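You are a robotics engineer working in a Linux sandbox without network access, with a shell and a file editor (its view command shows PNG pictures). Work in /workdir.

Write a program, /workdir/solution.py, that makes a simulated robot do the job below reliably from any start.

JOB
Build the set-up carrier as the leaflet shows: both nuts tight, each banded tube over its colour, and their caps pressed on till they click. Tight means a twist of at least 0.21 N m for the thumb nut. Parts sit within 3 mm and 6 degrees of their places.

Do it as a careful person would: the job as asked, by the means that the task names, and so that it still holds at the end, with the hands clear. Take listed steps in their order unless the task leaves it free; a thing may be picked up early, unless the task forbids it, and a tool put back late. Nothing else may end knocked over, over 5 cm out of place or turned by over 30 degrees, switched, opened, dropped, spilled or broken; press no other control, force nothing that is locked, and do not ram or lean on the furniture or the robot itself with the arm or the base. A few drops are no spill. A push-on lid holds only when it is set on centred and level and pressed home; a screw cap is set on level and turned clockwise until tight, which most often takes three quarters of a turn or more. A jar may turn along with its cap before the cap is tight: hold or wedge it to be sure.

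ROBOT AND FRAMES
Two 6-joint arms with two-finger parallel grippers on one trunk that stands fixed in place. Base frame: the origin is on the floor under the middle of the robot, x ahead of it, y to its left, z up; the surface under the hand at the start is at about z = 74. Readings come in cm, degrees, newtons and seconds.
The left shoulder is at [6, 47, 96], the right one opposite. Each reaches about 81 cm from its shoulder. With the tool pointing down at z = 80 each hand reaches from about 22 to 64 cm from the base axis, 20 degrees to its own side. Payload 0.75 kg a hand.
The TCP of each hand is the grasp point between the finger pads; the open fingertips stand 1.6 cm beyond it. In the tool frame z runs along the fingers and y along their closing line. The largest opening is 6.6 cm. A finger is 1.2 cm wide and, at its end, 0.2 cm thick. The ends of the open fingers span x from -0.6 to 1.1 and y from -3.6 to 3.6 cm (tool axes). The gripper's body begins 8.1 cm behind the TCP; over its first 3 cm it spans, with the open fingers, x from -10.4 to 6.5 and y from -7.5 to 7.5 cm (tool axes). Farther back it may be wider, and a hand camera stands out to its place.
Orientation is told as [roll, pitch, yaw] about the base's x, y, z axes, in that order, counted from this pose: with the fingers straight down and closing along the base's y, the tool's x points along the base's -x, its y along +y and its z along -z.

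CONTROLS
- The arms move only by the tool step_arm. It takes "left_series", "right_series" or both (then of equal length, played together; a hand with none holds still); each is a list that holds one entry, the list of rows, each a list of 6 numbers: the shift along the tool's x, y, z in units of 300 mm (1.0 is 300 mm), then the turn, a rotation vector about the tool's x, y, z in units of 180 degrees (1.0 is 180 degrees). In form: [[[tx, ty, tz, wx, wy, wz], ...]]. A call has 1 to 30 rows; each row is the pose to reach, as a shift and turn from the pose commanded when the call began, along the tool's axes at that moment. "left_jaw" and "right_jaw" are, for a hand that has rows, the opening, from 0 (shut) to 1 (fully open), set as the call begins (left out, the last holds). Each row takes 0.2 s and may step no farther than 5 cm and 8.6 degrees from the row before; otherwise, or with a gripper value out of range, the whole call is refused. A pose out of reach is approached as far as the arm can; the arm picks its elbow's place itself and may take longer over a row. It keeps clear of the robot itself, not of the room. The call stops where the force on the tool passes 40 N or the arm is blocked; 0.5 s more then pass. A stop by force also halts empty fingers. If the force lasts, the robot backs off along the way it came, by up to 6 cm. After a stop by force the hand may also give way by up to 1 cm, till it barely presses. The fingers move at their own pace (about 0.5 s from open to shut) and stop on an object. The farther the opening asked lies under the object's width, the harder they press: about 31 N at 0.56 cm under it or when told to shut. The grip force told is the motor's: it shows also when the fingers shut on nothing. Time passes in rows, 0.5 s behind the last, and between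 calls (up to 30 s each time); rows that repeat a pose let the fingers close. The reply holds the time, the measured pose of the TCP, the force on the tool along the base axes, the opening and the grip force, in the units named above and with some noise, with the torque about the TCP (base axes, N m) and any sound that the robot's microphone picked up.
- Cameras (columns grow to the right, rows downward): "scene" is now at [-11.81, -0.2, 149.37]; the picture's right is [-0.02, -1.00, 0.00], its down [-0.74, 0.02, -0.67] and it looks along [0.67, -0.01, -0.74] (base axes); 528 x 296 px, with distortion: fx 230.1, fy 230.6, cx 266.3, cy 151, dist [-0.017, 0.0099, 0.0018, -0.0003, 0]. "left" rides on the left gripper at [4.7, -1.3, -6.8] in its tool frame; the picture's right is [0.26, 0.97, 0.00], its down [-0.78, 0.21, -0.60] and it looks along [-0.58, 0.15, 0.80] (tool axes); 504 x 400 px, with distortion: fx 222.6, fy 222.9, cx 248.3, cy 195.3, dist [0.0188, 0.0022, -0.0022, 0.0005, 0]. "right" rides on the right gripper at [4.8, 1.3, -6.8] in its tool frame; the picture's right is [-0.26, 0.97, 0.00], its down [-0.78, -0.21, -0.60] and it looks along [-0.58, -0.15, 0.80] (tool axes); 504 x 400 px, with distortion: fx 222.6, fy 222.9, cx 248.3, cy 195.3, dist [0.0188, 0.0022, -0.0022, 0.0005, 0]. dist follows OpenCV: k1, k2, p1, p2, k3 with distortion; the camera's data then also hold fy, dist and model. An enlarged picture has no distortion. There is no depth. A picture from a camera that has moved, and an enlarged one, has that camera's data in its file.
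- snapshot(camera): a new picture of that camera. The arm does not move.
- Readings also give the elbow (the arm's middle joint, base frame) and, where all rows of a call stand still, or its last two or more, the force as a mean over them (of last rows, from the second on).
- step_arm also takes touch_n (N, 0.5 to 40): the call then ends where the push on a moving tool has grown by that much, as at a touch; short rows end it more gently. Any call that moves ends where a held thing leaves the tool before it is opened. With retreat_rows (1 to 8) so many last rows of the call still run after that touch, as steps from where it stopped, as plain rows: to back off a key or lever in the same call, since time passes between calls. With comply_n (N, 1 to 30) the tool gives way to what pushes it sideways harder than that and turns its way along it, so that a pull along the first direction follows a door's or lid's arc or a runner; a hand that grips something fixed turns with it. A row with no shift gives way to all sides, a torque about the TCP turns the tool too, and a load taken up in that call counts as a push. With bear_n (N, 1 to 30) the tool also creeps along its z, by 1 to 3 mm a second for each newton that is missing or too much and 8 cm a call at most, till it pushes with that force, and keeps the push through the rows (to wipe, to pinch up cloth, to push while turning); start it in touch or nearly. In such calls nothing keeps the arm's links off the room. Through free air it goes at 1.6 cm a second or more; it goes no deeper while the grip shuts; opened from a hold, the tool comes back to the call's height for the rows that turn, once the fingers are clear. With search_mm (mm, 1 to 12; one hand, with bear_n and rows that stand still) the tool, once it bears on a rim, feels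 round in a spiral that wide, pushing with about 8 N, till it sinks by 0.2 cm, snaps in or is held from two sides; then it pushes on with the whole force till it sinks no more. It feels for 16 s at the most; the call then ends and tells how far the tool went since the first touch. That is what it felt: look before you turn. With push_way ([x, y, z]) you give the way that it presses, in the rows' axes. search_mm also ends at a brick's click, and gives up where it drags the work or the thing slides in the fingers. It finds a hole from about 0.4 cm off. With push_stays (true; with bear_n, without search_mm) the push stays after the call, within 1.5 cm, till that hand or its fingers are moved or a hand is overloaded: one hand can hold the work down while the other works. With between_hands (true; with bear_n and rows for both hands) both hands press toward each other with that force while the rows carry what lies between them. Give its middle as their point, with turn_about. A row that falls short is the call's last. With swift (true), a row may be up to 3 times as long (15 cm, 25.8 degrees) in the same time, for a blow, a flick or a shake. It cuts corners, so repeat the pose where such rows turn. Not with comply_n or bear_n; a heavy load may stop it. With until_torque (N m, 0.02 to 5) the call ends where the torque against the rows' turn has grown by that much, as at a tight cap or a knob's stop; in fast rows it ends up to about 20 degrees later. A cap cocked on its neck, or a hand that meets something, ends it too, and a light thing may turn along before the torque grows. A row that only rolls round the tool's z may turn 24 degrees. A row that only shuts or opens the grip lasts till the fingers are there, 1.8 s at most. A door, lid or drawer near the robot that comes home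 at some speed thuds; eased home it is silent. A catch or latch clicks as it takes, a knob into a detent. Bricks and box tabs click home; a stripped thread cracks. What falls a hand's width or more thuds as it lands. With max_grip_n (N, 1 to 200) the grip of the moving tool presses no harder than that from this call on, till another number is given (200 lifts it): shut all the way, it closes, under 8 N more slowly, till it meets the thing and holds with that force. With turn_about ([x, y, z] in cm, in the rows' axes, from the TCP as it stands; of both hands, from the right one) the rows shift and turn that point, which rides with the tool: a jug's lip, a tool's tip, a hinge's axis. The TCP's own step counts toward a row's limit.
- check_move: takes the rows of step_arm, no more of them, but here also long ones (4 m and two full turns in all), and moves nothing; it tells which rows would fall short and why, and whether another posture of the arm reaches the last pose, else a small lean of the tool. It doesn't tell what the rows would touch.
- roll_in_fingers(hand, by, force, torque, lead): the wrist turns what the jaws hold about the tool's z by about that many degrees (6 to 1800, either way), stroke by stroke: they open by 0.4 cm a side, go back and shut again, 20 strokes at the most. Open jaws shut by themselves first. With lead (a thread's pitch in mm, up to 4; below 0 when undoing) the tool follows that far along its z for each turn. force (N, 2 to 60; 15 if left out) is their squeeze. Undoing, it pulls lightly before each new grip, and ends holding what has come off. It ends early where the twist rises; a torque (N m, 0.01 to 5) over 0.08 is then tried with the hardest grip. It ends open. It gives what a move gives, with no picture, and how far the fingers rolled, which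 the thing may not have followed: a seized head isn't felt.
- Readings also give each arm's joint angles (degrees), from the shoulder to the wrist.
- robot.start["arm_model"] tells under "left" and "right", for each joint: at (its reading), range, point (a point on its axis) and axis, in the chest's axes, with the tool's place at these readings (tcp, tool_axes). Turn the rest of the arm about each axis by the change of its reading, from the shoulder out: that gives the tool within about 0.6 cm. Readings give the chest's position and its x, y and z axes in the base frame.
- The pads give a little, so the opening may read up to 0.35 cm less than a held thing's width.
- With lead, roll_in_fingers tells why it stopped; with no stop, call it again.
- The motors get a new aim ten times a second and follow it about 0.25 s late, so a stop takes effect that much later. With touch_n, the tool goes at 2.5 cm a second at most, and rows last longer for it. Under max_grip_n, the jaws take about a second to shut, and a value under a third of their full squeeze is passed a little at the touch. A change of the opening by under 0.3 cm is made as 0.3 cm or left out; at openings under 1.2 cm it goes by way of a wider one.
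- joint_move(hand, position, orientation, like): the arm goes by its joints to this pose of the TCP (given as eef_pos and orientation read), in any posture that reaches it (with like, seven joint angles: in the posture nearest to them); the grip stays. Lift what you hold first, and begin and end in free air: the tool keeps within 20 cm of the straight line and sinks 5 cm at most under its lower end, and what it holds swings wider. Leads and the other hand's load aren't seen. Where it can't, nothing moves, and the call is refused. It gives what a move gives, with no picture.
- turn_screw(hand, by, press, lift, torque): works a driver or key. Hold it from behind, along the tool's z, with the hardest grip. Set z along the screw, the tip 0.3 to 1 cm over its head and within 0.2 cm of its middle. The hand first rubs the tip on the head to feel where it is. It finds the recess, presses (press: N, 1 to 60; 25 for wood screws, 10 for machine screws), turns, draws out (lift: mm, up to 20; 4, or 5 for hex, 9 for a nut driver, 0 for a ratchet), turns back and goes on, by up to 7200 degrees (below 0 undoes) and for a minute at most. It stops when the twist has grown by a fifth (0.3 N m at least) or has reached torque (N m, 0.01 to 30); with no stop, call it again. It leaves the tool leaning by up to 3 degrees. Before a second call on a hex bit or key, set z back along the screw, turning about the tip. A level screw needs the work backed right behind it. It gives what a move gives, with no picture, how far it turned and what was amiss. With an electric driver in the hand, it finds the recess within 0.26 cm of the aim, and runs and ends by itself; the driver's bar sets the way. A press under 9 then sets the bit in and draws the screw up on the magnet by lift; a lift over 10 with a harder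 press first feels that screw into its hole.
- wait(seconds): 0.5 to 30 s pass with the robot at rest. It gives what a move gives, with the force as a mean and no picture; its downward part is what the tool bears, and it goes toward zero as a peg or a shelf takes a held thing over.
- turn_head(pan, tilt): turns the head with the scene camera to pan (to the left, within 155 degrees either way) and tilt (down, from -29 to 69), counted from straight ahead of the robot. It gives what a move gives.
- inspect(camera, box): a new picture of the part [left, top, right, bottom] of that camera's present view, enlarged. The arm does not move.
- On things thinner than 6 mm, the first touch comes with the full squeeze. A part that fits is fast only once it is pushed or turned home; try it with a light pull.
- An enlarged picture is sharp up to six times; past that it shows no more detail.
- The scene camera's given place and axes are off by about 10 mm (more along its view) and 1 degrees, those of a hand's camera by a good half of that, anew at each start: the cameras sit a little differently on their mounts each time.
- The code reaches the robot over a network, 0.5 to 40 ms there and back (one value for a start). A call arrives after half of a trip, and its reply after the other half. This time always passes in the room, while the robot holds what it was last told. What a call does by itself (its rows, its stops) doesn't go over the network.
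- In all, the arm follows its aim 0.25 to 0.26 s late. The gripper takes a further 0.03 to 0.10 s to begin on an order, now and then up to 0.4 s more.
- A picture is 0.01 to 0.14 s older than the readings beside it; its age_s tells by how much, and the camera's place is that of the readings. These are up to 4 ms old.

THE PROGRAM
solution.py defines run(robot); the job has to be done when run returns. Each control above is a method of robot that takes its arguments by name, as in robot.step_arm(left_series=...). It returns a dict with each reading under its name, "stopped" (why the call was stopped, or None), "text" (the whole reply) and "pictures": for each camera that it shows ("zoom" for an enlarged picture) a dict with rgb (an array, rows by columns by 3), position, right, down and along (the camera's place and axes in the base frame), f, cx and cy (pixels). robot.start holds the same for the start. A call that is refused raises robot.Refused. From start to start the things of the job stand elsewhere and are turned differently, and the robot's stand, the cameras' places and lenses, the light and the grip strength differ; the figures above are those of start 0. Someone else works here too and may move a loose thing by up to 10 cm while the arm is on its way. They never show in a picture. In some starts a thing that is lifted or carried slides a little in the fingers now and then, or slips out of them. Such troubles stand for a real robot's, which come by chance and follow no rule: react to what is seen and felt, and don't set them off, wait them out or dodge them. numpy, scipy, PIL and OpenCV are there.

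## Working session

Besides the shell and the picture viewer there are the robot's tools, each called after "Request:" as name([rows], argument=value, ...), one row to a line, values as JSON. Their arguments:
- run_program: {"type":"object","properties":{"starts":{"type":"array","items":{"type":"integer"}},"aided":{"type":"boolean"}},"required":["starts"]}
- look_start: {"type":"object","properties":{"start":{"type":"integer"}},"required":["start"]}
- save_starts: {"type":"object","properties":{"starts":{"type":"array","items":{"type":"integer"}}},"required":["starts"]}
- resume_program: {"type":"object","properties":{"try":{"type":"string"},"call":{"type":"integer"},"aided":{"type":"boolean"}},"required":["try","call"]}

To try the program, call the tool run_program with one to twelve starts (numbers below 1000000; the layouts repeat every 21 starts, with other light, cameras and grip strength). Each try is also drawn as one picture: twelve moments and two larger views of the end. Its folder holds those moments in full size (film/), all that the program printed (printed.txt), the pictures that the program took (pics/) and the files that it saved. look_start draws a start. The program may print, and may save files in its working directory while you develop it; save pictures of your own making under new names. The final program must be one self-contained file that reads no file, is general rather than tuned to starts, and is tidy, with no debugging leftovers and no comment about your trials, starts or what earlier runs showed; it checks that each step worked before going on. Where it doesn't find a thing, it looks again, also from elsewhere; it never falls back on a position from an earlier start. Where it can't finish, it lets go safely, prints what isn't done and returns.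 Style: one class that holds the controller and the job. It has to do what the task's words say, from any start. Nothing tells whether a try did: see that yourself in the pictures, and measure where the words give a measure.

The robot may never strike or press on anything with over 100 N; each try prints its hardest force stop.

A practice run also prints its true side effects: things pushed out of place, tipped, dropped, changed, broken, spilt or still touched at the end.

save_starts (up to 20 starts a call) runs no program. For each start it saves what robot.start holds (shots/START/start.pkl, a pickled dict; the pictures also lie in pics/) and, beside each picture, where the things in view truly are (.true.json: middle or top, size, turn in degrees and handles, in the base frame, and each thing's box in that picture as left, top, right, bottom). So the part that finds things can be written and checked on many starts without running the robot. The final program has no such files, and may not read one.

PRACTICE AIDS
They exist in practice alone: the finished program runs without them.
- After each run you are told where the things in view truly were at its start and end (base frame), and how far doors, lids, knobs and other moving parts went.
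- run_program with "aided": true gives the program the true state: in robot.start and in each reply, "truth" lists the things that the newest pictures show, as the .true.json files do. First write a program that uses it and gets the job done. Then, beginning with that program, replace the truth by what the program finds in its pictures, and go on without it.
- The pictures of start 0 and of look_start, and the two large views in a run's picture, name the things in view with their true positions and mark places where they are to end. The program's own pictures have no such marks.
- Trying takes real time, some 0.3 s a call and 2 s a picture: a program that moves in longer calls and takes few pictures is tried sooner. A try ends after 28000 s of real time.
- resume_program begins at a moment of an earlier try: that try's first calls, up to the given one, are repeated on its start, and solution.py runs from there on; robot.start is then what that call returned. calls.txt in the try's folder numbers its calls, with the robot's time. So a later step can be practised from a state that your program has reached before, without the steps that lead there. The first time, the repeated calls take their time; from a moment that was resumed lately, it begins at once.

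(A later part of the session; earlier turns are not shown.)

```bash
cd /workdir && cat src/b_core.py
```

```text
class CarrierBuilder:
    """The controller for both arms and the job."""

    def __init__(self, robot):
        self.robot = robot
        self.reading = robot.start
        self.heard = ""
        self.random = np.random.RandomState(0)
        self.board = np.eye(4)
        self.head_fix = np.eye(4)
        self.balance = {}
        self.plate = Bag(kind="plate", pose=frame(PLATE_REST), place="rest")
        self.tubes = [Bag(kind="tube", pose=frame((x, y, 0)), place="holder") for x, y in HOLDERS]
        self.parts = [self.plate] + self.tubes
        self.left, self.right = self.arms = [self.make_arm("left", 1), self.make_arm("right", -1)]

    # ---- Readings and calibration

    def make_arm(self, name, sign):
        """An arm's state holds its joint offsets, its camera's mounting error and the board's shift."""
        start = self.robot.start
        model, chest = start["arm_model"][name], frame(start["chest position"], np.array(start["chest axes"]).T)
        axes = squared(chest[:3, :3] @ np.array(model["tool_axes"]).T)
        spread = np.r_[np.array([1.5, 0.8, 0.8, 3, 1.5, 2]) * DEG, [0.6] * 3, [0.6 * DEG] * 3, 1.8, 1.5, 0.4]
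        arm = Bag(name=name, sign=sign, zero=np.array(model["at"])[JOINTS] * DEG,
                  limits=np.array(model["range"])[JOINTS] * DEG, points=apply(chest, model["point"])[JOINTS],
                  axes=unit(np.array(model["axis"])[JOINTS] @ chest[:3, :3].T),
                  tool=frame(apply(chest, model["tcp"]), axes), state=np.zeros(15), cov=np.diag(spread ** 2),
                  mount=inverse(frame(start[name + "_eef_pos"], axes)) @ make_view(start["pictures"][name]).pose,
                  sag=SAG.copy(), held=None, grip=None, parked=False)
        self.read_arm(arm)
        arm.command, arm.seen_at = arm.q - arm.sag, arm.q
        return arm

    def read_arm(self, arm):
        def value(key):
            return np.array(self.reading[f"{arm.name}_{key}"])
        pose = frame(value("eef_pos"), Rotation.from_euler("xyz", value("orientation") * DEG).as_matrix() @ DOWN)
        arm.q = polish(arm, pose, value("joint angles")[JOINTS] * DEG)
        arm.opening, arm.force = float(value("opening")), value("wrist_force")

    def call(self, control, **arguments):
        reply = getattr(self.robot, control)(**arguments)
        if "left_eef_pos" in reply:
            self.reading = reply
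            self.heard += reply["text"]
            for arm in self.arms:
                self.read_arm(arm)
                if arm.held:
                    arm.held.pose = self.tool(arm) @ arm.grip
        return reply

    def tool(self, arm, q=None, state=None):
        """Where the tool truly is at these readings."""
        state = arm.state if state is None else state
        return shifted(inverse(self.board) @ chain(arm, (arm.q if q is None else q) + state[:6])[0], state[12:])

    def camera(self, arm, q, state):
        return self.tool(arm, q, state) @ nudged(arm.mount, state[6:12])

    def joints(self, arm, pose):
        """The readings at which the tool truly has this pose."""
        return angles(arm, self.board @ shifted(pose, -arm.state[12:])) - arm.state[:6]

    def shoulder(self, arm):
        return apply(inverse(self.board), arm.points[1]) + arm.state[12:]

    def heading(self, arm, point):
        way = np.asarray(point) - self.shoulder(arm)
        return np.arctan2(way[1], way[0]) / DEG

    def stretch(self, arm, pose):
        return length(pose[:3, 3] - HAND * pose[:3, 2] - self.shoulder(arm))

    @staticmethod
    def learn(arm, effect, info, twist):
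        """Kalman update from a fit that has moved a pose, which depends on the state, by a twist."""
        spread = effect @ arm.cov @ effect.T
        arm.state = arm.state + arm.cov @ effect.T @ np.linalg.solve(spread, twist)
        arm.cov = np.linalg.inv(np.linalg.inv(arm.cov) + effect.T @ info @ effect)

    def fit_camera(self, sights, guess, cov, tries=1):
        """Finds the pose of a camera, common to all the sights (view, edges from an eye)."""
        prior = np.linalg.inv(cov)

        def descend(pose, spans, edges):
            for span in spans:
                for view, _ in sights:
                    view.pose = pose
                matches = np.vstack([match_edges(view, rows, span, pose[:3, 3])
                                     for (view, _), rows in zip(sights, edges)])
                matches[:, :6] *= -1
                fit = solve_edges(matches, prior, gap(guess, pose))
                pose = fit.pose = nudged(pose, fit.twist)
            miss = gap(pose, guess)
            fit.score = fit.found - 0.25 * fit.sought - 0.3 * miss @ prior @ miss
            return fit

        best = guess
        if tries > 1:
            coarse = [model(guess[:3, 3])[::3] * [1, 1, 1, 3, 3, 3, 1, 1] for _, model in sights]
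            scatter, fits = np.linalg.cholesky(cov), []
            for i in range(tries):
                around, width = (guess, min(i, 1)) if i < 0.7 * tries else (best, 0.3)
                fits.append(descend(nudged(around, width * scatter @ self.random.randn(6)), (18, 12, 8, 5, 3), coarse))
                best = max(fits, key=lambda f: f.score).pose
        return descend(best, (6, 4, 3, 2, 2), [model(best[:3, 3]) for _, model in sights])

    def fixed_solids(self):
        solids = [block(*BOARD, TABLE - 5, 0), block(-3.6, 3.6, -17.5, 17.5, 0, BED)]
        solids += [block(x - 1.8, x + 1.8, y - 1.8, y + 1.8, 0, 2.2) for x, y in HOLDERS]
        solids += [block(-17.6, -9.4, y - 0.5, y + 0.5, 0, 1.4) for y in (12.4, -12.4)]
        for kind, places in (("pin", PINS), ("stud", STUDS)):
            solids += [s for y in places for s in part_solids(kind, frame((0, y, BED)))]
        return solids

    def solids(self, *but):
        return self.fixed_solids() + [s for part in self.parts if not any(part is other for other in but)
                                      for s in part_solids(part.kind, part.pose)]

    def landmarks(self, view, eye):
        """The edges of the fixed kit that can be seen from an eye."""
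        rows = [oblong(-21.42, 11.45, -34.94, 34.94, 0, eye), oblong(-20.91, -19.3, -7.5, 7.5, 0.02),
                line((3.57, -17.5, BED), (3.57, 17.5, BED)), line((-2.81, -16.5, BED), (-2.81, 16.5, BED))]
        for side in (1, -1):
            end = side * 17.47
            rows += [line((-3.5, end, BED), (3.5, end, BED), 1 if side * eye[1] < 17.5 else 0.2),
                     line((-3.5, side * 16.5, BED), (-2.9, side * 16.5, BED))]
            rows += [line((-3.63, y + side * 2.02, 0.6), (-3.63, y + side * 2.02, 1.5)) for y in PINS]
        rows += [oblong(x - 1.77, x + 1.77, y - 1.77, y + 1.77, 2.2, eye) for x, y in HOLDERS]
        if self.plate.place != "set":
            rows += [part_edges("pin", frame((0, y, BED)), eye) for y in PINS]
        rows += [part_edges("stud", frame((0, y, BED)), eye) for y in STUDS]
        rows += [part_edges(p.kind, p.pose, eye) for p in self.parts
                 if p.place in ("rest", "set") and p.kind in ("plate", "cup")]
        rows = np.vstack(rows)
        rows = rows[unit(rows[:, :3] - eye) @ view.pose[:3, 2] > 0.45]
        return rows[~pierced(self.solids() + view.fingers, rows[:, :3], eye, inset=0.05)]

    def set_balance(self, name, view):
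        """White balance from the grey board."""
        x, y = np.mgrid[-18:11:1.0, -34:35:1.0].reshape(2, -1)
        points = np.c_[x, y, 0 * x]
        uv, inside = project(view, points)
        uv = uv[inside][~pierced(self.solids() + view.fingers, points[inside], view.pose[:3, 3])]
        if len(uv) > 150:
            grey = pixels(view.rgb, uv) + 1
            self.balance[name] = np.array([0.96, 1, 1.05]) / np.median(grey / grey[:, 1:2], axis=0)
        view.balance = self.balance.get(name, np.ones(3))

    def snap(self, arm):
        view = make_view(self.call("snapshot", camera=arm.name)["pictures"][arm.name])
        arm.q = view.q = polish(arm, view.pose @ inverse(arm.mount), arm.q)
        view.opening = arm.opening
        return view

    def look(self, arm, view=None, tries=1):
        """A hand camera's picture, placed by the kit's edges; it also refines the arm's calibration."""
        view = view or self.snap(arm)
        drift = 0.03 + 0.1 * min(np.abs(view.q - arm.seen_at).max() / (20 * DEG), 1)
        arm.cov[:6, :6] += np.diag((drift * DEG * np.array([0.5, 0.7, 0.7, 1, 1, 1])) ** 2)
        arm.seen_at = view.q
        view.pose = guess = self.camera(arm, view.q, arm.state)
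        view.fingers = finger_solids(self.tool(arm, view.q), view.opening)
        effect = np.stack([gap(self.camera(arm, view.q, arm.state + 1e-4 * e), guess) / 1e-4 for e in np.eye(15)], 1)
        cov, sights = effect @ arm.cov @ effect.T, [(view, lambda eye: self.landmarks(view, eye))]
        fit = self.fit_camera(sights, guess, cov, tries)
        if fit.share < 0.45 and fit.sought > 60:
            wide = self.fit_camera(sights, guess, 16 * cov, 20)
            if wide.share > fit.share + 0.12:
                fit, arm.cov = wide, 16 * arm.cov
        if fit.share > 0.35:
            self.learn(arm, effect, fit.info, gap(fit.pose, guess))
        view.fit, view.pose, view.tool = fit, self.camera(arm, view.q, arm.state), self.tool(arm, view.q)
        view.fingers = finger_solids(view.tool, view.opening)
        self.set_balance(arm.name, view)
        return view

    def calibrate(self, arm):
        """Finds the camera's mounting from the fingers, then the joints' offsets from the kit."""
        views = []
        for x, y, z, swing, lean, jaw in ((-11, 7, 19, 20, 5, 6.6), (-7, 14, 18, -35, 12, 6.6), (-14, 16, 19, 45, 0, 3),
                                          (-16, 4, 16, 0, 25, 4.5), (-6, 6, 16, 10, 20, 6.6)):
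            place = np.array([x, y * arm.sign, z], float)
            self.travel(arm, self.within_reach(arm, place, self.heading(arm, place) + swing * arm.sign, lean), jaw)
            views.append(self.snap(arm))
        sights = [(view, lambda eye, view=view: finger_edges(view.opening)) for view in views]
        fit = self.fit_camera(sights, arm.mount, arm.cov[6:12, 6:12], 60)
        self.learn(arm, np.eye(15)[6:12], fit.info / 4, gap(fit.pose, arm.mount))
        state, cov = arm.state, arm.cov
        for first in range(len(views)):
            arm.state, arm.cov = state.copy(), cov.copy()
            shares = [self.look(arm, view, 20 if i else 200).fit.share
                      for i, view in enumerate(views[first:] + views[:first])]
            if fit.share > 0.5 and sorted(shares)[1] > 0.45:
                return
        raise RuntimeError(f"the {arm.name} hand's camera does not make out the kit")

    # ---- Moving

    def play(self, arm, commands, jaw=None, **options):
        """Sends commanded joint angles as rows; tells whether they all ran."""
        for first in range(0, len(commands), 30):
            back = inverse(chain(arm, arm.command)[0])
            rows = [gap(back @ chain(arm, c)[0], np.eye(4)) / np.repeat([30, np.pi], 3)
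                    for c in commands[first:first + 30]]
            options[arm.name + "_series"] = [np.array(rows).tolist()]
            if jaw is not None:
                options[arm.name + "_jaw"] = float(np.clip(jaw / 6.6, 0, 1))
            stopped = self.call("step_arm", **options)["stopped"]
            arm.command = commands[first:first + 30][-1]
            if stopped or np.abs(arm.q - arm.sag - arm.command).max() > 8 * DEG:
                arm.command = arm.q - arm.sag
                return False
        return True

    def follow(self, arm, waypoints, pace=3.0, jaw=None, rest=0, free=True, **options):
        """Leads the joints through waypoints, commanding each ahead by its sag and friction."""
        arm.parked = False
        commands, q, way = [], arm.q, np.zeros(6)
        for goal in waypoints:
            stages = [chain(arm, q + (goal - q) * t)[0] for t in np.linspace(0, 1, 5)]
            steps = np.array([gap(b, a) for a, b in zip(stages, stages[1:])]).reshape(4, 2, 3)
            n = int(4 * (np.linalg.norm(steps, axis=2) / [pace, 6 * DEG]).max()) + 1
            way = np.clip((goal - q) / (0.06 * DEG), -1, 1)
            commands += [q + (goal - q) * (i + 1) / n - arm.sag + FRICTION * way for i in range(n)]
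            q = goal
        first = gap(chain(arm, commands[0])[0], chain(arm, arm.command)[0])
        n = int(max(length(first[:3]) / 4.5, length(first[3:]) / (7.5 * DEG))) + 1
        commands = [arm.command + (commands[0] - arm.command) * i / n for i in range(1, n)] + commands
        before = arm.q
        done = self.play(arm, commands + commands[-1:] * rest, jaw, **options)
        if done and free:
            lag, went = arm.q - arm.command, np.abs(arm.q - before)
            arm.sag = arm.sag + np.abs(way) * (0.4 + 0.5 * ramp(went, 3 * DEG, 10 * DEG)) * (
                lag + FRICTION * way - arm.sag)
            arm.sag = np.clip(arm.sag, lag - FRICTION - 0.3 * DEG, lag + FRICTION + 0.3 * DEG)
        return done

    def glide(self, arm, pose, pace=1.5, **options):
        """Moves the tool along a straight line."""
        start = self.tool(arm)
        way = gap(pose, start)
        n = int(length(way[:3]) / (0.95 * pace)) + 1
        return self.follow(arm, [self.joints(arm, nudged(start, way * (i + 1) / n)) for i in range(n)], pace, **options)

    def settle(self, arm, pose, point=(0, 0, 1), across=0.07, along=0.15, angle=1.0, rounds=10):
        """Corrects until a point that rides with the tool is where the pose puts it."""
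        for i in range(rounds + 1):
            now = self.tool(arm)
            miss, twist = apply(pose, point) - apply(now, point), gap(pose, now)[3:]
            slack = 1 + 0.1 * i
            if length(miss[:2]) < across * slack and abs(miss[2]) < along * slack and length(twist) < angle * DEG * slack:
                return True
            if i == rounds:
                break
            if length(twist) > 0.8 * angle * DEG:
                goal = self.joints(arm, pose)
            else:
                jac = np.stack([apply(self.tool(arm, arm.q + 1e-4 * e), point) - apply(now, point)
                                for e in np.eye(6)[:3]], 1) / 1e-4
                goal = arm.q + np.r_[np.linalg.solve(jac.T @ jac + np.eye(3), jac.T @ miss), 0, 0, 0]
            self.follow(arm, [goal])
        return False

    def set_jaw(self, arm, opening, rows=4, **options):
        self.play(arm, [arm.command] * rows, opening, **options)

    def clearance(self, arm, poses, opening, solids, load=None):
        """The least room that the hand, with further balls as its load, has at each of the poses."""
        balls = hand_balls(opening, arm.sign)
        if load is not None:
            balls = np.vstack([balls, load])
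        points = np.array([apply(pose, balls[:, :3]) for pose in poses])
        leaflet = 17 + 0.25 * points[..., 2] - points[..., 0] + np.maximum(np.abs(points[..., 1]) - 26, 0)
        room = np.minimum(distance(solids, points), np.minimum(leaflet, points[..., 2] - TABLE))
        return (room - balls[:, 3]).min(1)

    @staticmethod
    def load(arm):
        if not arm.held:
            return None
        if arm.held.kind == "plate":
            points = [(x, y, 0) for x in (-2.8, 0, 2.8) for y in np.linspace(-17, 17, 24)]
        else:
            r, top = max(SHAPES[arm.held.kind].drums)[0], height(arm.held.kind)
            points = np.vstack([ring(0, 0, z, r)[::4, :3] for z in np.linspace(0, top, int(top / 1.5) + 2)])
        return np.c_[apply(arm.grip, points), np.zeros(len(points))]

    def reaches(self, arm, pose, limit=59.4):
        if not 16 < self.stretch(arm, pose) < limit:
            return False
        q = self.joints(arm, pose)
        return bool((q > arm.limits[:, 0] + 5 * DEG).all() and (q < arm.limits[:, 1] - 5 * DEG).all()
                    and q[4] > 15 * DEG and abs(q[3]) < 85 * DEG)

    def within_reach(self, arm, place, yaw, lean):
        return self.drawn_in(arm, frame(place, leaning(yaw, lean)))

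    def drawn_in(self, arm, pose):
        """The pose, brought back towards the shoulder as far as the reach demands."""
        back = unit((self.shoulder(arm) - pose[:3, 3]) * [1, 1, 0])
        while self.stretch(arm, pose) > 60:
            pose = shifted(pose, 0.25 * back)
        return pose

    def travel(self, arm, pose, jaw=None):
        """Goes to a pose over the lowest way that is clear, with the other arm out of the way."""
        self.park(self.left if arm is self.right else self.right)
        self.cross(arm, pose, jaw)

    def cross(self, arm, pose, jaw=None):
        start, solids, load = self.tool(arm), self.solids(arm.held), self.load(arm)
        opening = max(arm.opening, jaw or 0)
        need = min(1.8, self.clearance(arm, [start, pose], opening, solids, load).min() - 0.1)
        if length(start[:2, 3] - pose[:2, 3]) > 4:
            need = max(need, 1.2)
        for level in np.arange(min(start[2, 3], pose[2, 3], 33), 34, 1.5):
            ends = [self.drawn_in(arm, shifted(p, Z * (level - p[2, 3]))) if level > p[2, 3] else p
                    for p in (start, pose)]
            a, b = (self.joints(arm, p) for p in ends)
            passed = [self.tool(arm, a + (b - a) * t) for t in np.linspace(0, 1, 30)]
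            if self.clearance(arm, passed, opening, solids, load).min() > need:
                break
        legs = [[self.joints(arm, nudged(p, gap(to, p) * t)) for t in np.linspace(0, 1, int(abs(to - p)[2, 3] / 2) + 2)[1:]]
                if to is not p else [] for p, to in ((start, ends[0]), (ends[1], pose))]
        if not self.follow(arm, legs[0] + [b] + legs[1], jaw=jaw, rest=1):
            return False
        if length(gap(pose, self.tool(arm))[:3]) > 0.8:
            self.follow(arm, [self.joints(arm, pose)])
        return True

    def park(self, arm):
        if not arm.parked:
            self.cross(arm, inverse(self.board) @ frame((28, 50 * arm.sign, 100), DOWN))
            arm.parked = True

    # ---- The head camera

    def head_view(self, points=None):
        """The head camera's picture, enlarged round the given points."""
        if points is None:
            self.scene = make_view(self.call("snapshot", camera="scene")["pictures"]["scene"])
            return self.scene
        uv = project(self.scene, apply(inverse(self.head_fix), points))[0]
        half = np.maximum(np.ptp(uv, axis=0) / self.scene.size, 1 / 6).max() * self.scene.size / 2
        centre = np.clip((uv.min(0) + uv.max(0)) / 2, half, self.scene.size - half)
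        box = np.clip(np.r_[centre - half, centre + half], 0, np.tile(self.scene.size, 2))
        view = make_view(self.call("inspect", camera="scene", box=[int(v) for v in box])["pictures"]["zoom"])
        view.given, view.pose = view.pose, self.head_fix @ view.pose
        return view

    def head_look(self, x0, x1, y0, y1, top=6):
        view = self.head_view(np.array([(x, y, z) for x in (x0, x1) for y in (y0, y1) for z in (TABLE, top)]))
        cov = np.diag(np.repeat([0.3, 0.15 * DEG], 3) ** 2)
        view.fit = self.fit_camera([(view, lambda eye: self.landmarks(view, eye))], view.pose, cov)
        view.pose = view.fit.pose
        self.set_balance("scene", view)
        return view

    def board_guesses(self, view):
        """Likely poses of the board, from the picture's edges as seen from above."""
        x, y = np.mgrid[5:100:0.5, -75:75:0.5]
        uv = project(view, np.dstack([x, y, np.full_like(x, BOARD_HEIGHT + BED)]))[0]
        above = cv2.remap(view.layers, uv.astype(np.float32), None, cv2.INTER_LINEAR, borderMode=cv2.BORDER_REPLICATE)
        slopes = [np.minimum(np.linalg.norm(np.gradient(above, axis=i), axis=2), 12) for i in (0, 1)]
        eye = view.pose[:3, 3] - (52, 0, BOARD_HEIGHT)
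        rows = self.landmarks(Bag(pose=frame(eye, view.pose[:3, :3]), fingers=[]), eye)
        guesses = []
        for yaw in np.arange(-30, 31, 2) * DEG:
            seen = moved(frame(axes=turn(Z * yaw)), rows)
            flat = eye + (seen[:, :3] - eye) * ((BED - eye[2]) / (seen[:, 2] - eye[2]))[:, None]
            low, score = flat[:, :2].min(0) - 1, 0
            cells = np.rint(2 * (flat[:, :2] - low)).astype(int)
            for i in (0, 1):
                stencil = np.zeros(cells.max(0) + 3, np.float32)
                np.add.at(stencil, tuple(cells.T), np.abs(seen[:, 4 - i]))
                stencil = cv2.GaussianBlur(stencil, (0, 0), 1) - cv2.GaussianBlur(stencil, (0, 0), 4)
                score = score + cv2.matchTemplate(slopes[i], stencil, cv2.TM_CCORR)
            i, j = np.unravel_index(score.argmax(), score.shape)
            guesses.append((score.max(), frame((x[i, j] - low[0], y[i, j] - low[1], BOARD_HEIGHT), turn(Z * yaw))))
        return [pose for _, pose in sorted(guesses, key=lambda g: -g[0])[:2]]

    def find_board(self):
        for arm in self.arms:
            start = chain(arm, arm.q)[0]
            over = shifted(start, Z * max(0, 101 - start[2, 3]))
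            self.follow(arm, [angles(arm, over), angles(arm, frame((28, 50 * arm.sign, 100), DOWN))], jaw=6.6)
            arm.parked = True
        corners = np.array([(x, y, 0) for x in (-26, 16) for y in (-40, 40)])
        for pan, dip in ((0, 52), (0, 45), (20, 52), (-20, 52)):
            self.call("turn_head", pan=pan, tilt=dip)
            self.call("wait", seconds=0.5)
            for guess in self.board_guesses(self.head_view()):
                self.head_fix = inverse(guess)
                view = self.head_view(corners)
                swing = np.eye(6)
                swing[:3, 3:] = np.cross(view.pose[:3, 3], np.eye(3))
                cov = swing @ np.diag(np.repeat([0.8, 1.2 * DEG], 3) ** 2) @ swing.T
                fit = self.fit_camera([(view, lambda eye: self.landmarks(view, eye))], view.pose, cov, 40)
                if fit.share > 0.5:
                    self.head_fix = fit.pose @ inverse(view.given)
                    board, eye = inverse(self.head_fix), view.given[:3, 3]
                    place = eye + (board[:3, 3] - eye) * (eye[2] - BOARD_HEIGHT) / (eye[2] - board[2, 3])
                    reach = np.sqrt(length(board[:3, 3] - eye) ** 2 - (eye[2] - BOARD_HEIGHT) ** 2)
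                    place[:2] = (place[:2] + eye[:2] + unit(place[:2] - eye[:2]) * reach) / 2
                    self.board = frame(place, turn(Z * np.arctan2(-board[0, 1], board[1, 1])))
                    return
        raise RuntimeError("the kit board is not to be seen")
```

```bash
cd /workdir && cat src/c_parts.py src/z_dev.py src/x1.py
```

```text
    # ---- Finding and measuring parts

    def cover(self, view, kind, centres, solids, image):
        """For each centre: the share of an upright part's visible body that has its colour, and how much is visible."""
        radius, top = sorted(SHAPES[kind].drums, key=lambda d: d[1] - d[2])[0][0], height(kind)
        body = np.vstack([ring(0, 0, z * top, r * radius)[::k, :3]
                          for z in (-0.4, 0, 0.4) for r, k in ((0.9, 3), (0.5, 5))])
        points = centres[:, None] + body
        uv, seen = project(view, points)
        colour = pixels(image, uv) * seen
        likely = colour.mean(1) > 0.15
        seen[likely] &= ~pierced(solids, points[likely].reshape(-1, 3), view.pose[:3, 3],
                                 inset=-0.15).reshape(-1, len(body))
        return likely * (colour * seen).sum(1) / (seen.sum(1) + 0.12 * (~seen).sum(1))

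    @staticmethod
    def silhouette(view, kind, pose, grow=0.0):
        mask = np.zeros(view.size[::-1], np.uint8)
        for r, z0, z1 in SHAPES[kind].drums:
            points = apply(pose, np.vstack([ring(0, 0, z, r + grow)[:, :3] for z in (z0 - grow, z1 + grow)]))
            uv, inside = project(view, points)
            if inside.any():
                cv2.fillConvexPoly(mask, cv2.convexHull(np.rint(np.clip(uv, -3000, 3000)).astype(np.int32)), 1)
        return mask > 0

    def spot(self, view, kind, area, but=None):
        """The most likely centre of a part of this kind in an area, apart from the known parts, and its score."""
        image = tint(view, kind).copy()
        others = [p for p in self.parts if p is not but]
        for part in others:
            if part.kind in ("cup", "nut", "cap") and (part.kind == "cap") == (kind == "cap"):
                image[self.silhouette(view, part.kind, part.pose, 0.3)] *= 0.35 if kind == "cup" else 0
        x, y = np.mgrid[area[0]:area[1]:0.4, area[2]:area[3]:0.4].reshape(2, -1)
        floor = np.where((np.abs(x) < 3.6) & (np.abs(y) < 17.5), BED, ground(x, y))
        over = apply(inverse(self.plate.pose), np.c_[x, y, floor])
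        if self.plate.place != "held":
            floor[(np.abs(over[:, :2]) < (2.8, 17)).all(1)] = self.plate.pose[2, 3] + 0.6
        centres = np.c_[x, y, floor + height(kind) / 2]
        solids = self.fixed_solids()[1:] + view.fingers + [
            s for p in others if p.kind in ("tube", "plate") for s in part_solids(p.kind, p.pose)]
        score = self.cover(view, kind, centres, solids, image)
        best = (score > score.max() - 0.02) & (np.linalg.norm(centres - centres[score.argmax()], axis=1) < 2)
        return centres[best].mean(0), float(score.max())

    def fit_part(self, part, views, start, guess, prior, spans=(10, 7, 5, 3, 2.5, 2.5), coarse=2):
        """Lays a part's edges on the pictures; the first, coarse rounds go by its outline and colour."""
        kind, centre = part.kind, frame(apply(inverse(part.pose), middle(part)))
        pose, guess = start @ centre, guess @ centre
        others = []
        for view in views:
            sight = view.pose[:3, 3] + np.outer(np.linspace(0, 1, 40), pose[:3, 3] - view.pose[:3, 3])
            near = 18 if kind == "plate" else 3 + height(kind) / 2
            others.append([s for s in self.solids(part)[1:] if distance([s], sight).min() < near] + view.fingers)
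        for i, span in enumerate(spans):
            own, matches = part_solids(kind, pose @ inverse(centre)), []
            for view, solids in zip(views, others):
                eye, layers = view.pose[:3, 3], None
                rows = part_edges(kind, pose @ inverse(centre), eye)
                bore = kind == "cup" and np.abs(rows[:, :3] @ pose[:3, 2] - pose[:3, 3] @ pose[:3, 2] - 2.55) < 0.01
                lifted = rows[:, :3] + np.outer(np.logical_and(bore, np.arange(len(rows)) < 36), 0.2 * pose[:3, 2])
                rows = rows[~pierced(own + solids, lifted, eye, inset=0.02)]
                if i < coarse and kind in ("cup", "nut", "cap"):
                    aside = 0.12 * unit(np.cross(rows[:, 3:6], rows[:, :3] - eye))
                    rows = rows[pierced(own, rows[:, :3] + aside, eye, True) != pierced(own, rows[:, :3] - aside, eye, True)]
                    layers = 60 * cv2.GaussianBlur(tint(view, kind), (0, 0), 1)
                matches.append(match_edges(view, rows, span, pose[:3, 3], layers))
            fit = solve_edges(np.vstack(matches), prior, gap(guess, pose))
            pose = nudged(pose, fit.twist)
        fit.pose = pose @ inverse(centre)
        fit.spread = np.sqrt(np.diag(np.linalg.inv(fit.info + prior)))
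        return fit

    def overlap(self, part, views, pose):
        """How well a pose explains the part's colour round it, from 0 to 1."""
        both = either = 0.0
        for view in views:
            inner = self.silhouette(view, part.kind, pose)
            v, u = np.nonzero(self.silhouette(view, part.kind, pose, 0.7)[::2, ::2])
            uv = 2 * np.c_[u, v]
            rays = unit(np.c_[(uv - view.centre) / view.focal, np.ones(len(uv))])
            points = apply(view.pose, rays * length(pose[:3, 3] - view.pose[:3, 3]))
            others = [s for p in self.parts if p is not part and p.kind != "plate" for s in part_solids(p.kind, p.pose)]
            uv = uv[~pierced(others + view.fingers, points, view.pose[:3, 3], True, -0.1)]
            colour, shape = pixels(tint(view, part.kind), uv), pixels(inner, uv)
            both, either = both + (colour * shape).sum(), either + np.maximum(colour, shape).sum()
        return both / (either + 5)

    def fit_loose(self, part, views, centre):
        """The pose of a loose part near a centre: standing flat if that fits, else lying any way."""
        kind, half = part.kind, height(part.kind) / 2

        def attempt(place, axis, prior):
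            pose = frame(place - half * axis, upright(axis))
            fit = self.fit_part(part, views, pose, pose, prior, (14, 10, 7, 5, 3, 2.5, 2.5), 3)
            fit.score = (fit.share + self.overlap(part, views, fit.pose)) / 2
            return fit

        eye, flats = views[-1].pose[:3, 3], []
        for floor in {round(centre[2] - half, 1)} | {float(ground(*(centre[:2] + d))) for d in (-1.5, 1.5)}:
            if floor > 1 or floor in (0, TABLE):
                place = eye + (centre - eye) * (floor + half - eye[2]) / (centre[2] - eye[2])
                fit = attempt(place, Z, firmness(np.eye(3), (2, 2, 0.03), 0.3))
                if floor > 1 or ground(*fit.pose[:2, 3]) == floor:
                    flats.append(fit)
        flat = max(flats, key=lambda f: f.score, default=Bag(score=0.0))
        flat.flat = True
        inland = all(ground(*(centre[:2] + d)) == 0 for d in (-1.5, 1.5))
        if flat.score > (0.72 if inland else 0.9):
            return flat
        outward = [-X, X, Y, -Y][int(np.argmin(np.abs(centre[[0, 0, 1, 1]] - np.array(BOARD)[[0, 1, 3, 2]])))]
        axes = [turn(Z * swing * DEG) @ (Z * np.cos(lean * DEG) + outward * np.sin(lean * DEG))
                for lean, swings in ((15, (0,)), (35, (0, 90, 180, 270)), (60, (-40, 0, 40)),
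                                     (90, range(0, 360, 45)), (180, (0,))) for swing in swings]
        fits = [attempt(centre, axis, firmness(np.eye(3), (2, 2, 0.6), 30)) for axis in axes]
        best = max(fits, key=lambda f: f.score - 0.0003 * tilt(f.pose))
        best.flat = False
        return flat if flat.score > best.score - (0.1 if tilt(best.pose) < 7 else 0.03) else best

    def survey(self, kinds):
        """Finds the loose parts of these kinds afresh with the head camera."""
        for arm in self.arms:
            self.park(arm)
        self.parts = [p for p in self.parts if p.place != "loose" or p.kind not in kinds]
        views = [(self.head_look(-26, 15, y0, y1), (-26, 15.5, y0, y1)) for y0, y1 in ((-2, 39), (-39.5, 2))]
        for kind in kinds:
            while sum(p.kind == kind for p in self.parts) < (2 if kind == "nut" else 4):
                (centre, score), view = max(((self.spot(view, kind, area), view) for view, area in views),
                                            key=lambda found: found[0][1])
                if score < (0.6 if kind == "cup" else 0.4):
                    break
                part = Bag(kind=kind, pose=frame(centre - Z * height(kind) / 2), place="loose", flat=True)
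                fit = self.fit_loose(part, [view], centre)
                if fit.score > 0.5:
                    part.pose, part.flat = fit.pose, fit.flat
                self.parts.append(part)


import pickle, time, traceback
np.set_printoptions(suppress=True, linewidth=220, precision=2)
_f = open('out.txt', 'w')
def P(*a): print(*[round(float(x), 2) if isinstance(x, (float, np.floating)) else x for x in a], file=_f, flush=True)
def dots(im, view, rows, col, sc):
    uv, ok = project(view, rows[:, :3])
    for u in uv[ok]: cv2.circle(im, tuple(np.round(((u + .5) * sc - .5) * 8).astype(int)), 6, col, -1, cv2.LINE_AA, 3)
def desc(pose): return f"{pose[:3,3].round(2)} ax{(pose[:2,2]/DEG).round(1)} t{tilt(pose):.0f}"
class Dev(CarrierBuilder):
    n = 0; log = []; t0 = time.time()
    def call(s, control, **k):
        r = super().call(control, **k); s.n += 1
        s.log.append((control, k, r))
        if r.get('truth'): s.truth = r['truth']
        if 'left_eef_pos' in r:
            ex = [l for l in r['text'].split('\n') if not l.startswith(('left_', 'right_', 'chest', 'head pan', 't:', 'left joints allow', 'right joints allow'))]
            if ex or r['stopped']: P('   #', s.n, control, r['stopped'], '|', ' | '.join(ex))
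        return r
    def dump(s, view, tag, extra=(), marks=True):
        sc = 1.5; im = cv2.resize(np.clip(view.rgb, 0, 255).astype(np.uint8), None, fx=sc, fy=sc, interpolation=cv2.INTER_CUBIC); eye = view.pose[:3, 3]
        if marks: dots(im, view, s.landmarks(view, eye)[::2], (255, 0, 255), sc)
        for kind, pose in extra:
            rows = part_edges(kind, pose, eye); dots(im, view, rows[~pierced(part_solids(kind, pose) + view.fingers, rows[:, :3], eye)], (0, 255, 255), sc)
        cv2.imwrite(f'o{getattr(view,"n",s.n):04d}_{tag}.jpg', im[..., ::-1])
    def snap(s, arm):
        v = super().snap(arm); v.n = s.n; return v
    def look(s, arm, view=None, tries=1):
        st = arm.state.copy(); v = super().look(arm, view, tries); g = gap(v.tool, s.tool(arm, v.q, st))
        P('  look', v.n, arm.name[0], f'{v.fit.share:.2f}/{v.fit.sought:.0f}', v.tool[:3, 3].round(1), 'd', g[:3], g[3:] / DEG); s.dump(v, 'look'); return v
    def head_look(s, *a, **k):
        v = super().head_look(*a, **k); v.n = s.n; P('  head', s.n, v.fit.share); s.dump(v, 'head'); return v
    def fit_loose(s, part, views, centre):
        f = super().fit_loose(part, views, centre); P('  loose', part.kind, centre, desc(f.pose), 'flat' if f.flat else 'TILTED', f.score, f.share, s.true(part.kind, f.pose))
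        for v in views: s.dump(v, f'{part.kind}{len(s.parts)}', [(part.kind, f.pose)], False)
        return f
    def true(s, kind, pose):
        T = getattr(s, 'truth', None)
        if not T: return ''
        if not hasattr(s, 'org'):
            c = [t for t in s.robot.start.get('truth', []) + T if t['name'] == 'carrier kit board']
            if not c: return ''
            s.org = np.array([c[0]['centre'][0] + 5, c[0]['centre'][1], 74.9])
        m = middle(Bag(kind=kind, pose=pose)); c = [t for t in T if t['name'].endswith(kind)]
        if not c: return ''
        t = min(c, key=lambda t: length(t['centre'] - s.org - m)); return f"ERR {m - (t['centre'] - s.org)} true t{t['tilt']}"
    def settle(s, arm, pose, point=(0, 0, 1), **k):
        n = s.n; m0 = apply(s.tool(arm), point) - apply(pose, point); r = super().settle(arm, pose, point, **k)
        P('  settle', s.n, r, s.n - n, m0, '->', apply(s.tool(arm), point) - apply(pose, point), gap(s.tool(arm), pose)[3:] / DEG); return r
    def show(s, arm, tag=''):
        P(tag, s.n, 't', s.reading['t'], s.tool(arm)[:3, 3], 'F', arm.force, s.reading[arm.name + '_wrist_torque'], 'o', arm.opening, s.reading[arm.name + '_grasp_force'], desc(arm.held.pose) if arm.held else '')
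def run(robot):
    d = Dev(robot)
    try: main(d)
    except Exception: P(traceback.format_exc()); print(traceback.format_exc()[-400:])
    finally:
        P('real', time.time() - d.t0, 'cpu', time.process_time(), 'calls', d.n)
        pickle.dump([('start', {}, robot.start)] + d.log, open('log.pkl', 'wb'))
def main(d):
    d.find_board(); P(d.board)
    d.survey(['cup','nut','cap'])
    for a in d.arms:
        d.calibrate(a); P(a.state[:6]/DEG,a.state[6:9],a.state[9:12]/DEG,a.state[12:],np.sqrt(np.diag(a.cov))[[6,7,8,12,13,14]])
        for k in range(6):
            p=np.array([-6+d.random.randn(),(8+d.random.randn())*a.sign,12+d.random.randn()]); T=d.within_reach(a,p,d.heading(a,p),25)
            d.glide(a,T); d.settle(a,T); T=shifted(T,-Z); d.glide(a,T,0.3); d.settle(a,T)
        d.look(a)
```

Request:
run_program(starts=[0,6,13,14], aided=true)

```text
start 0: the program ran to its end; ended at 122 s after 109 calls; force stops 0; side effects: none; picture: runs/009_start0/film.png
truly, at the start (base frame, cm): short yellow cup middle [59.6, 18.1, 77.6], turned 177.0 degrees; short yellow cup middle [45.7, 26.9, 77.6], turned -20.0 degrees; short yellow cup middle [53.5, 27.3, 77.6], turned 15.0 degrees; short yellow cup middle [57.9, -1.9, 77.6], turned -67.0 degrees; keeper plate middle [35.5, -6.0, 76.6], turned -90.0 degrees; blue-banded master tube middle [47.5, -29.5, 80.4], turned -90.0 degrees; white-banded master tube middle [55.5, -29.5, 80.4], turned -90.0 degrees; green-banded master tube middle [47.5, -36.5, 80.4], turned -90.0 degrees; orange-banded master tube middle [55.5, -36.5, 80.4], turned -90.0 degrees; thumb nut middle [26.4, 13.5, 75.1], turned -103.0 degrees; thumb nut middle [40.4, 19.3, 75.7], turned -71.0 degrees; small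 red cap middle [61.2, -14.4, 75.3], turned 116.0 degrees; small red cap middle [29.1, -13.2, 75.6], turned -131.0 degrees; small red cap middle [60.3, -41.4, 75.2], turned -16.0 degrees; small red cap middle [55.2, -40.8, 75.6], turned -5.0 degrees; carrier kit board middle [44.0, -6.0, 75.5], turned -90.0 degrees
truly, at the end (base frame, cm): short yellow cup middle [59.6, 18.1, 77.6], turned 177.0 degrees; short yellow cup middle [45.7, 26.9, 77.6], turned -20.0 degrees; short yellow cup middle [53.5, 27.3, 77.6], turned 15.0 degrees; short yellow cup middle [57.9, -1.9, 77.6], turned -67.0 degrees; keeper plate middle [35.5, -6.0, 76.6], turned -90.0 degrees; blue-banded master tube middle [47.5, -29.5, 80.4], turned -90.0 degrees; white-banded master tube middle [55.5, -29.5, 80.4], turned -90.0 degrees; green-banded master tube middle [47.5, -36.5, 80.4], turned -90.0 degrees; orange-banded master tube middle [55.5, -36.5, 80.4], turned -90.0 degrees; thumb nut middle [26.4, 13.5, 75.1], turned -103.0 degrees; thumb nut middle [40.4, 19.3, 75.7], turned -71.0 degrees; small red cap middle [61.2, -14.4, 75.3], turned 116.0 degrees; small red cap middle [29.1, -13.2, 75.6], turned -131.0 degrees; small red cap middle [60.3, -41.4, 75.2], turned -16.0 degrees; small red cap middle [55.2, -40.8, 75.6], turned -5.0 degrees; carrier kit board middle [44.0, -6.0, 75.5], turned -90.0 degrees
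truly, parts that move: brown mailer right front ear turns from 90 (shut) to 0 (open) degrees: -0 at the start, -0 to -0 on the way, -0 at the end

start 6: the program ran to its end; ended at 134 s after 126 calls; force stops 0; side effects: none; picture: runs/009_start6/film.png
truly, at the start (base frame, cm): short yellow cup middle [37.8, 21.6, 77.6], turned -137.0 degrees; short yellow cup middle [37.8, 38.9, 77.6], turned 69.0 degrees; short yellow cup middle [72.1, 39.2, 77.3], turned -91.0 degrees; short yellow cup middle [52.5, 32.5, 77.6], turned -74.0 degrees; keeper plate middle [45.5, 9.0, 76.6], turned -90.0 degrees; blue-banded master tube middle [57.5, -14.5, 80.4], turned -90.0 degrees; white-banded master tube middle [65.5, -14.5, 80.4], turned -90.0 degrees; green-banded master tube middle [57.5, -21.5, 80.4], turned -90.0 degrees; orange-banded master tube middle [65.5, -21.5, 80.4], turned -90.0 degrees; thumb nut middle [41.3, 31.6, 75.7], turned 144.0 degrees; thumb nut middle [55.8, 39.2, 75.7], turned -21.0 degrees; small red cap middle [39.2, 8.6, 75.6], turned 43.0 degrees; small red cap middle [38.2, -12.4, 75.6], turned 103.0 degrees; small red cap middle [46.7, -24.3, 75.6], turned 67.0 degrees; small red cap middle [40.7, -23.4, 75.6], turned -22.0 degrees; carrier kit board middle [54.0, 9.0, 75.5], turned -90.0 degrees
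truly, at the end (base frame, cm): short yellow cup middle [37.8, 21.6, 77.6], turned -137.0 degrees; short yellow cup middle [37.8, 38.9, 77.6], turned 69.0 degrees; short yellow cup middle [72.1, 39.2, 77.3], turned -91.0 degrees; short yellow cup middle [52.5, 32.5, 77.6], turned -74.0 degrees; keeper plate middle [45.5, 9.0, 76.6], turned -90.0 degrees; blue-banded master tube middle [57.5, -14.5, 80.4], turned -90.0 degrees; white-banded master tube middle [65.5, -14.5, 80.4], turned -90.0 degrees; green-banded master tube middle [57.5, -21.5, 80.4], turned -90.0 degrees; orange-banded master tube middle [65.5, -21.5, 80.4], turned -90.0 degrees; thumb nut middle [41.3, 31.6, 75.7], turned 144.0 degrees; thumb nut middle [55.8, 39.2, 75.7], turned -21.0 degrees; small red cap middle [39.2, 8.6, 75.6], turned 43.0 degrees; small red cap middle [38.2, -12.4, 75.6], turned 103.0 degrees; small red cap middle [46.7, -24.3, 75.6], turned 67.0 degrees; small red cap middle [40.7, -23.4, 75.6], turned -22.0 degrees; carrier kit board middle [54.0, 9.0, 75.5], turned -90.0 degrees
truly, parts that move: brown mailer right front ear turns from 90 (shut) to 0 (open) degrees: -0 at the start, -0 to -0 on the way, -0 at the end

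start 13: the program ran to its end; ended at 129 s after 115 calls; force stops 0; side effects: none; picture: runs/009_start13/film.png
truly, at the start (base frame, cm): short yellow cup middle [40.2, 34.7, 77.6], turned -27.0 degrees; short yellow cup middle [63.3, 3.7, 77.6], turned 49.0 degrees; short yellow cup middle [30.8, 28.1, 77.3], turned 170.0 degrees; short yellow cup middle [53.5, 36.6, 77.6], turned -5.0 degrees; keeper plate middle [40.5, 4.0, 76.6], turned -90.0 degrees; blue-banded master tube middle [52.5, -19.5, 80.4], turned -90.0 degrees; white-banded master tube middle [60.5, -19.5, 80.4], turned -90.0 degrees; green-banded master tube middle [52.5, -26.5, 80.4], turned -90.0 degrees; orange-banded master tube middle [60.5, -26.5, 80.4], turned -90.0 degrees; thumb nut middle [31.5, 37.1, 75.3], turned -102.0 degrees; thumb nut middle [31.3, 8.4, 75.2], turned 66.0 degrees; small red cap middle [47.1, -8.2, 75.6], turned -32.0 degrees; small red cap middle [33.2, -32.5, 74.7], turned -84.0 degrees; small red cap middle [33.6, -20.5, 75.6], turned 167.0 degrees; small red cap middle [33.4, -4.6, 75.6], turned -53.0 degrees; carrier kit board middle [49.0, 4.0, 75.5], turned -90.0 degrees
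truly, at the end (base frame, cm): short yellow cup middle [40.2, 34.7, 77.6], turned -27.0 degrees; short yellow cup middle [63.3, 3.7, 77.6], turned 49.0 degrees; short yellow cup middle [30.8, 28.1, 77.3], turned 170.0 degrees; short yellow cup middle [53.5, 36.6, 77.6], turned -5.0 degrees; keeper plate middle [40.5, 4.0, 76.6], turned -90.0 degrees; blue-banded master tube middle [52.5, -19.5, 80.4], turned -90.0 degrees; white-banded master tube middle [60.5, -19.5, 80.4], turned -90.0 degrees; green-banded master tube middle [52.5, -26.5, 80.4], turned -90.0 degrees; orange-banded master tube middle [60.5, -26.5, 80.4], turned -90.0 degrees; thumb nut middle [31.5, 37.1, 75.3], turned -102.0 degrees; thumb nut middle [31.3, 8.4, 75.2], turned 66.0 degrees; small red cap middle [47.1, -8.2, 75.6], turned -32.0 degrees; small red cap middle [33.2, -32.5, 74.7], turned -84.0 degrees; small red cap middle [33.6, -20.5, 75.6], turned 167.0 degrees; small red cap middle [33.4, -4.6, 75.6], turned -53.0 degrees; carrier kit board middle [49.0, 4.0, 75.5], turned -90.0 degrees
truly, parts that move: brown mailer right front ear turns from 90 (shut) to 0 (open) degrees: -0 at the start, -0 to -0 on the way, -0 at the end

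start 14: the program ran to its end; ended at 124 s after 112 calls; force stops 0; side effects: none; picture: runs/009_start14/film.png
truly, at the start (base frame, cm): short yellow cup middle [59.2, -7.4, 77.6], turned -23.0 degrees; short yellow cup middle [27.7, 7.9, 77.6], turned -25.0 degrees; short yellow cup middle [46.0, 17.5, 77.6], turned -90.0 degrees; short yellow cup middle [37.1, 26.6, 77.6], turned 165.0 degrees; keeper plate middle [35.5, -6.0, 76.6], turned -90.0 degrees; blue-banded master tube middle [47.5, -29.5, 80.4], turned -90.0 degrees; white-banded master tube middle [55.5, -29.5, 80.4], turned -90.0 degrees; green-banded master tube middle [47.5, -36.5, 80.4], turned -90.0 degrees; orange-banded master tube middle [55.5, -36.5, 80.4], turned -90.0 degrees; thumb nut middle [33.7, 15.2, 75.7], turned 149.0 degrees; thumb nut middle [26.1, 25.2, 75.4], turned -113.0 degrees; small red cap middle [56.8, -25.5, 75.6], turned 5.0 degrees; small red cap middle [29.0, -25.0, 75.6], turned 74.0 degrees; small red cap middle [46.6, -41.8, 75.3], turned 54.0 degrees; small red cap middle [41.5, -38.6, 75.6], turned 47.0 degrees; carrier kit board middle [44.0, -6.0, 75.5], turned -90.0 degrees
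truly, at the end (base frame, cm): short yellow cup middle [59.2, -7.4, 77.6], turned -23.0 degrees; short yellow cup middle [27.7, 7.9, 77.6], turned -25.0 degrees; short yellow cup middle [46.0, 17.5, 77.6], turned -90.0 degrees; short yellow cup middle [37.1, 26.6, 77.6], turned 165.0 degrees; keeper plate middle [35.5, -6.0, 76.6], turned -90.0 degrees; blue-banded master tube middle [47.5, -29.5, 80.4], turned -90.0 degrees; white-banded master tube middle [55.5, -29.5, 80.4], turned -90.0 degrees; green-banded master tube middle [47.5, -36.5, 80.4], turned -90.0 degrees; orange-banded master tube middle [55.5, -36.5, 80.4], turned -90.0 degrees; thumb nut middle [33.7, 15.2, 75.7], turned 149.0 degrees; thumb nut middle [26.1, 25.2, 75.4], turned -113.0 degrees; small red cap middle [56.8, -25.5, 75.6], turned 5.0 degrees; small red cap middle [29.0, -25.0, 75.6], turned 74.0 degrees; small red cap middle [46.6, -41.8, 75.3], turned 54.0 degrees; small red cap middle [41.5, -38.6, 75.6], turned 47.0 degrees; carrier kit board middle [44.0, -6.0, 75.5], turned -90.0 degrees
truly, parts that move: brown mailer right front ear turns from 90 (shut) to 0 (open) degrees: -0 at the start, -0 to -0 on the way, -0 at the end
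```

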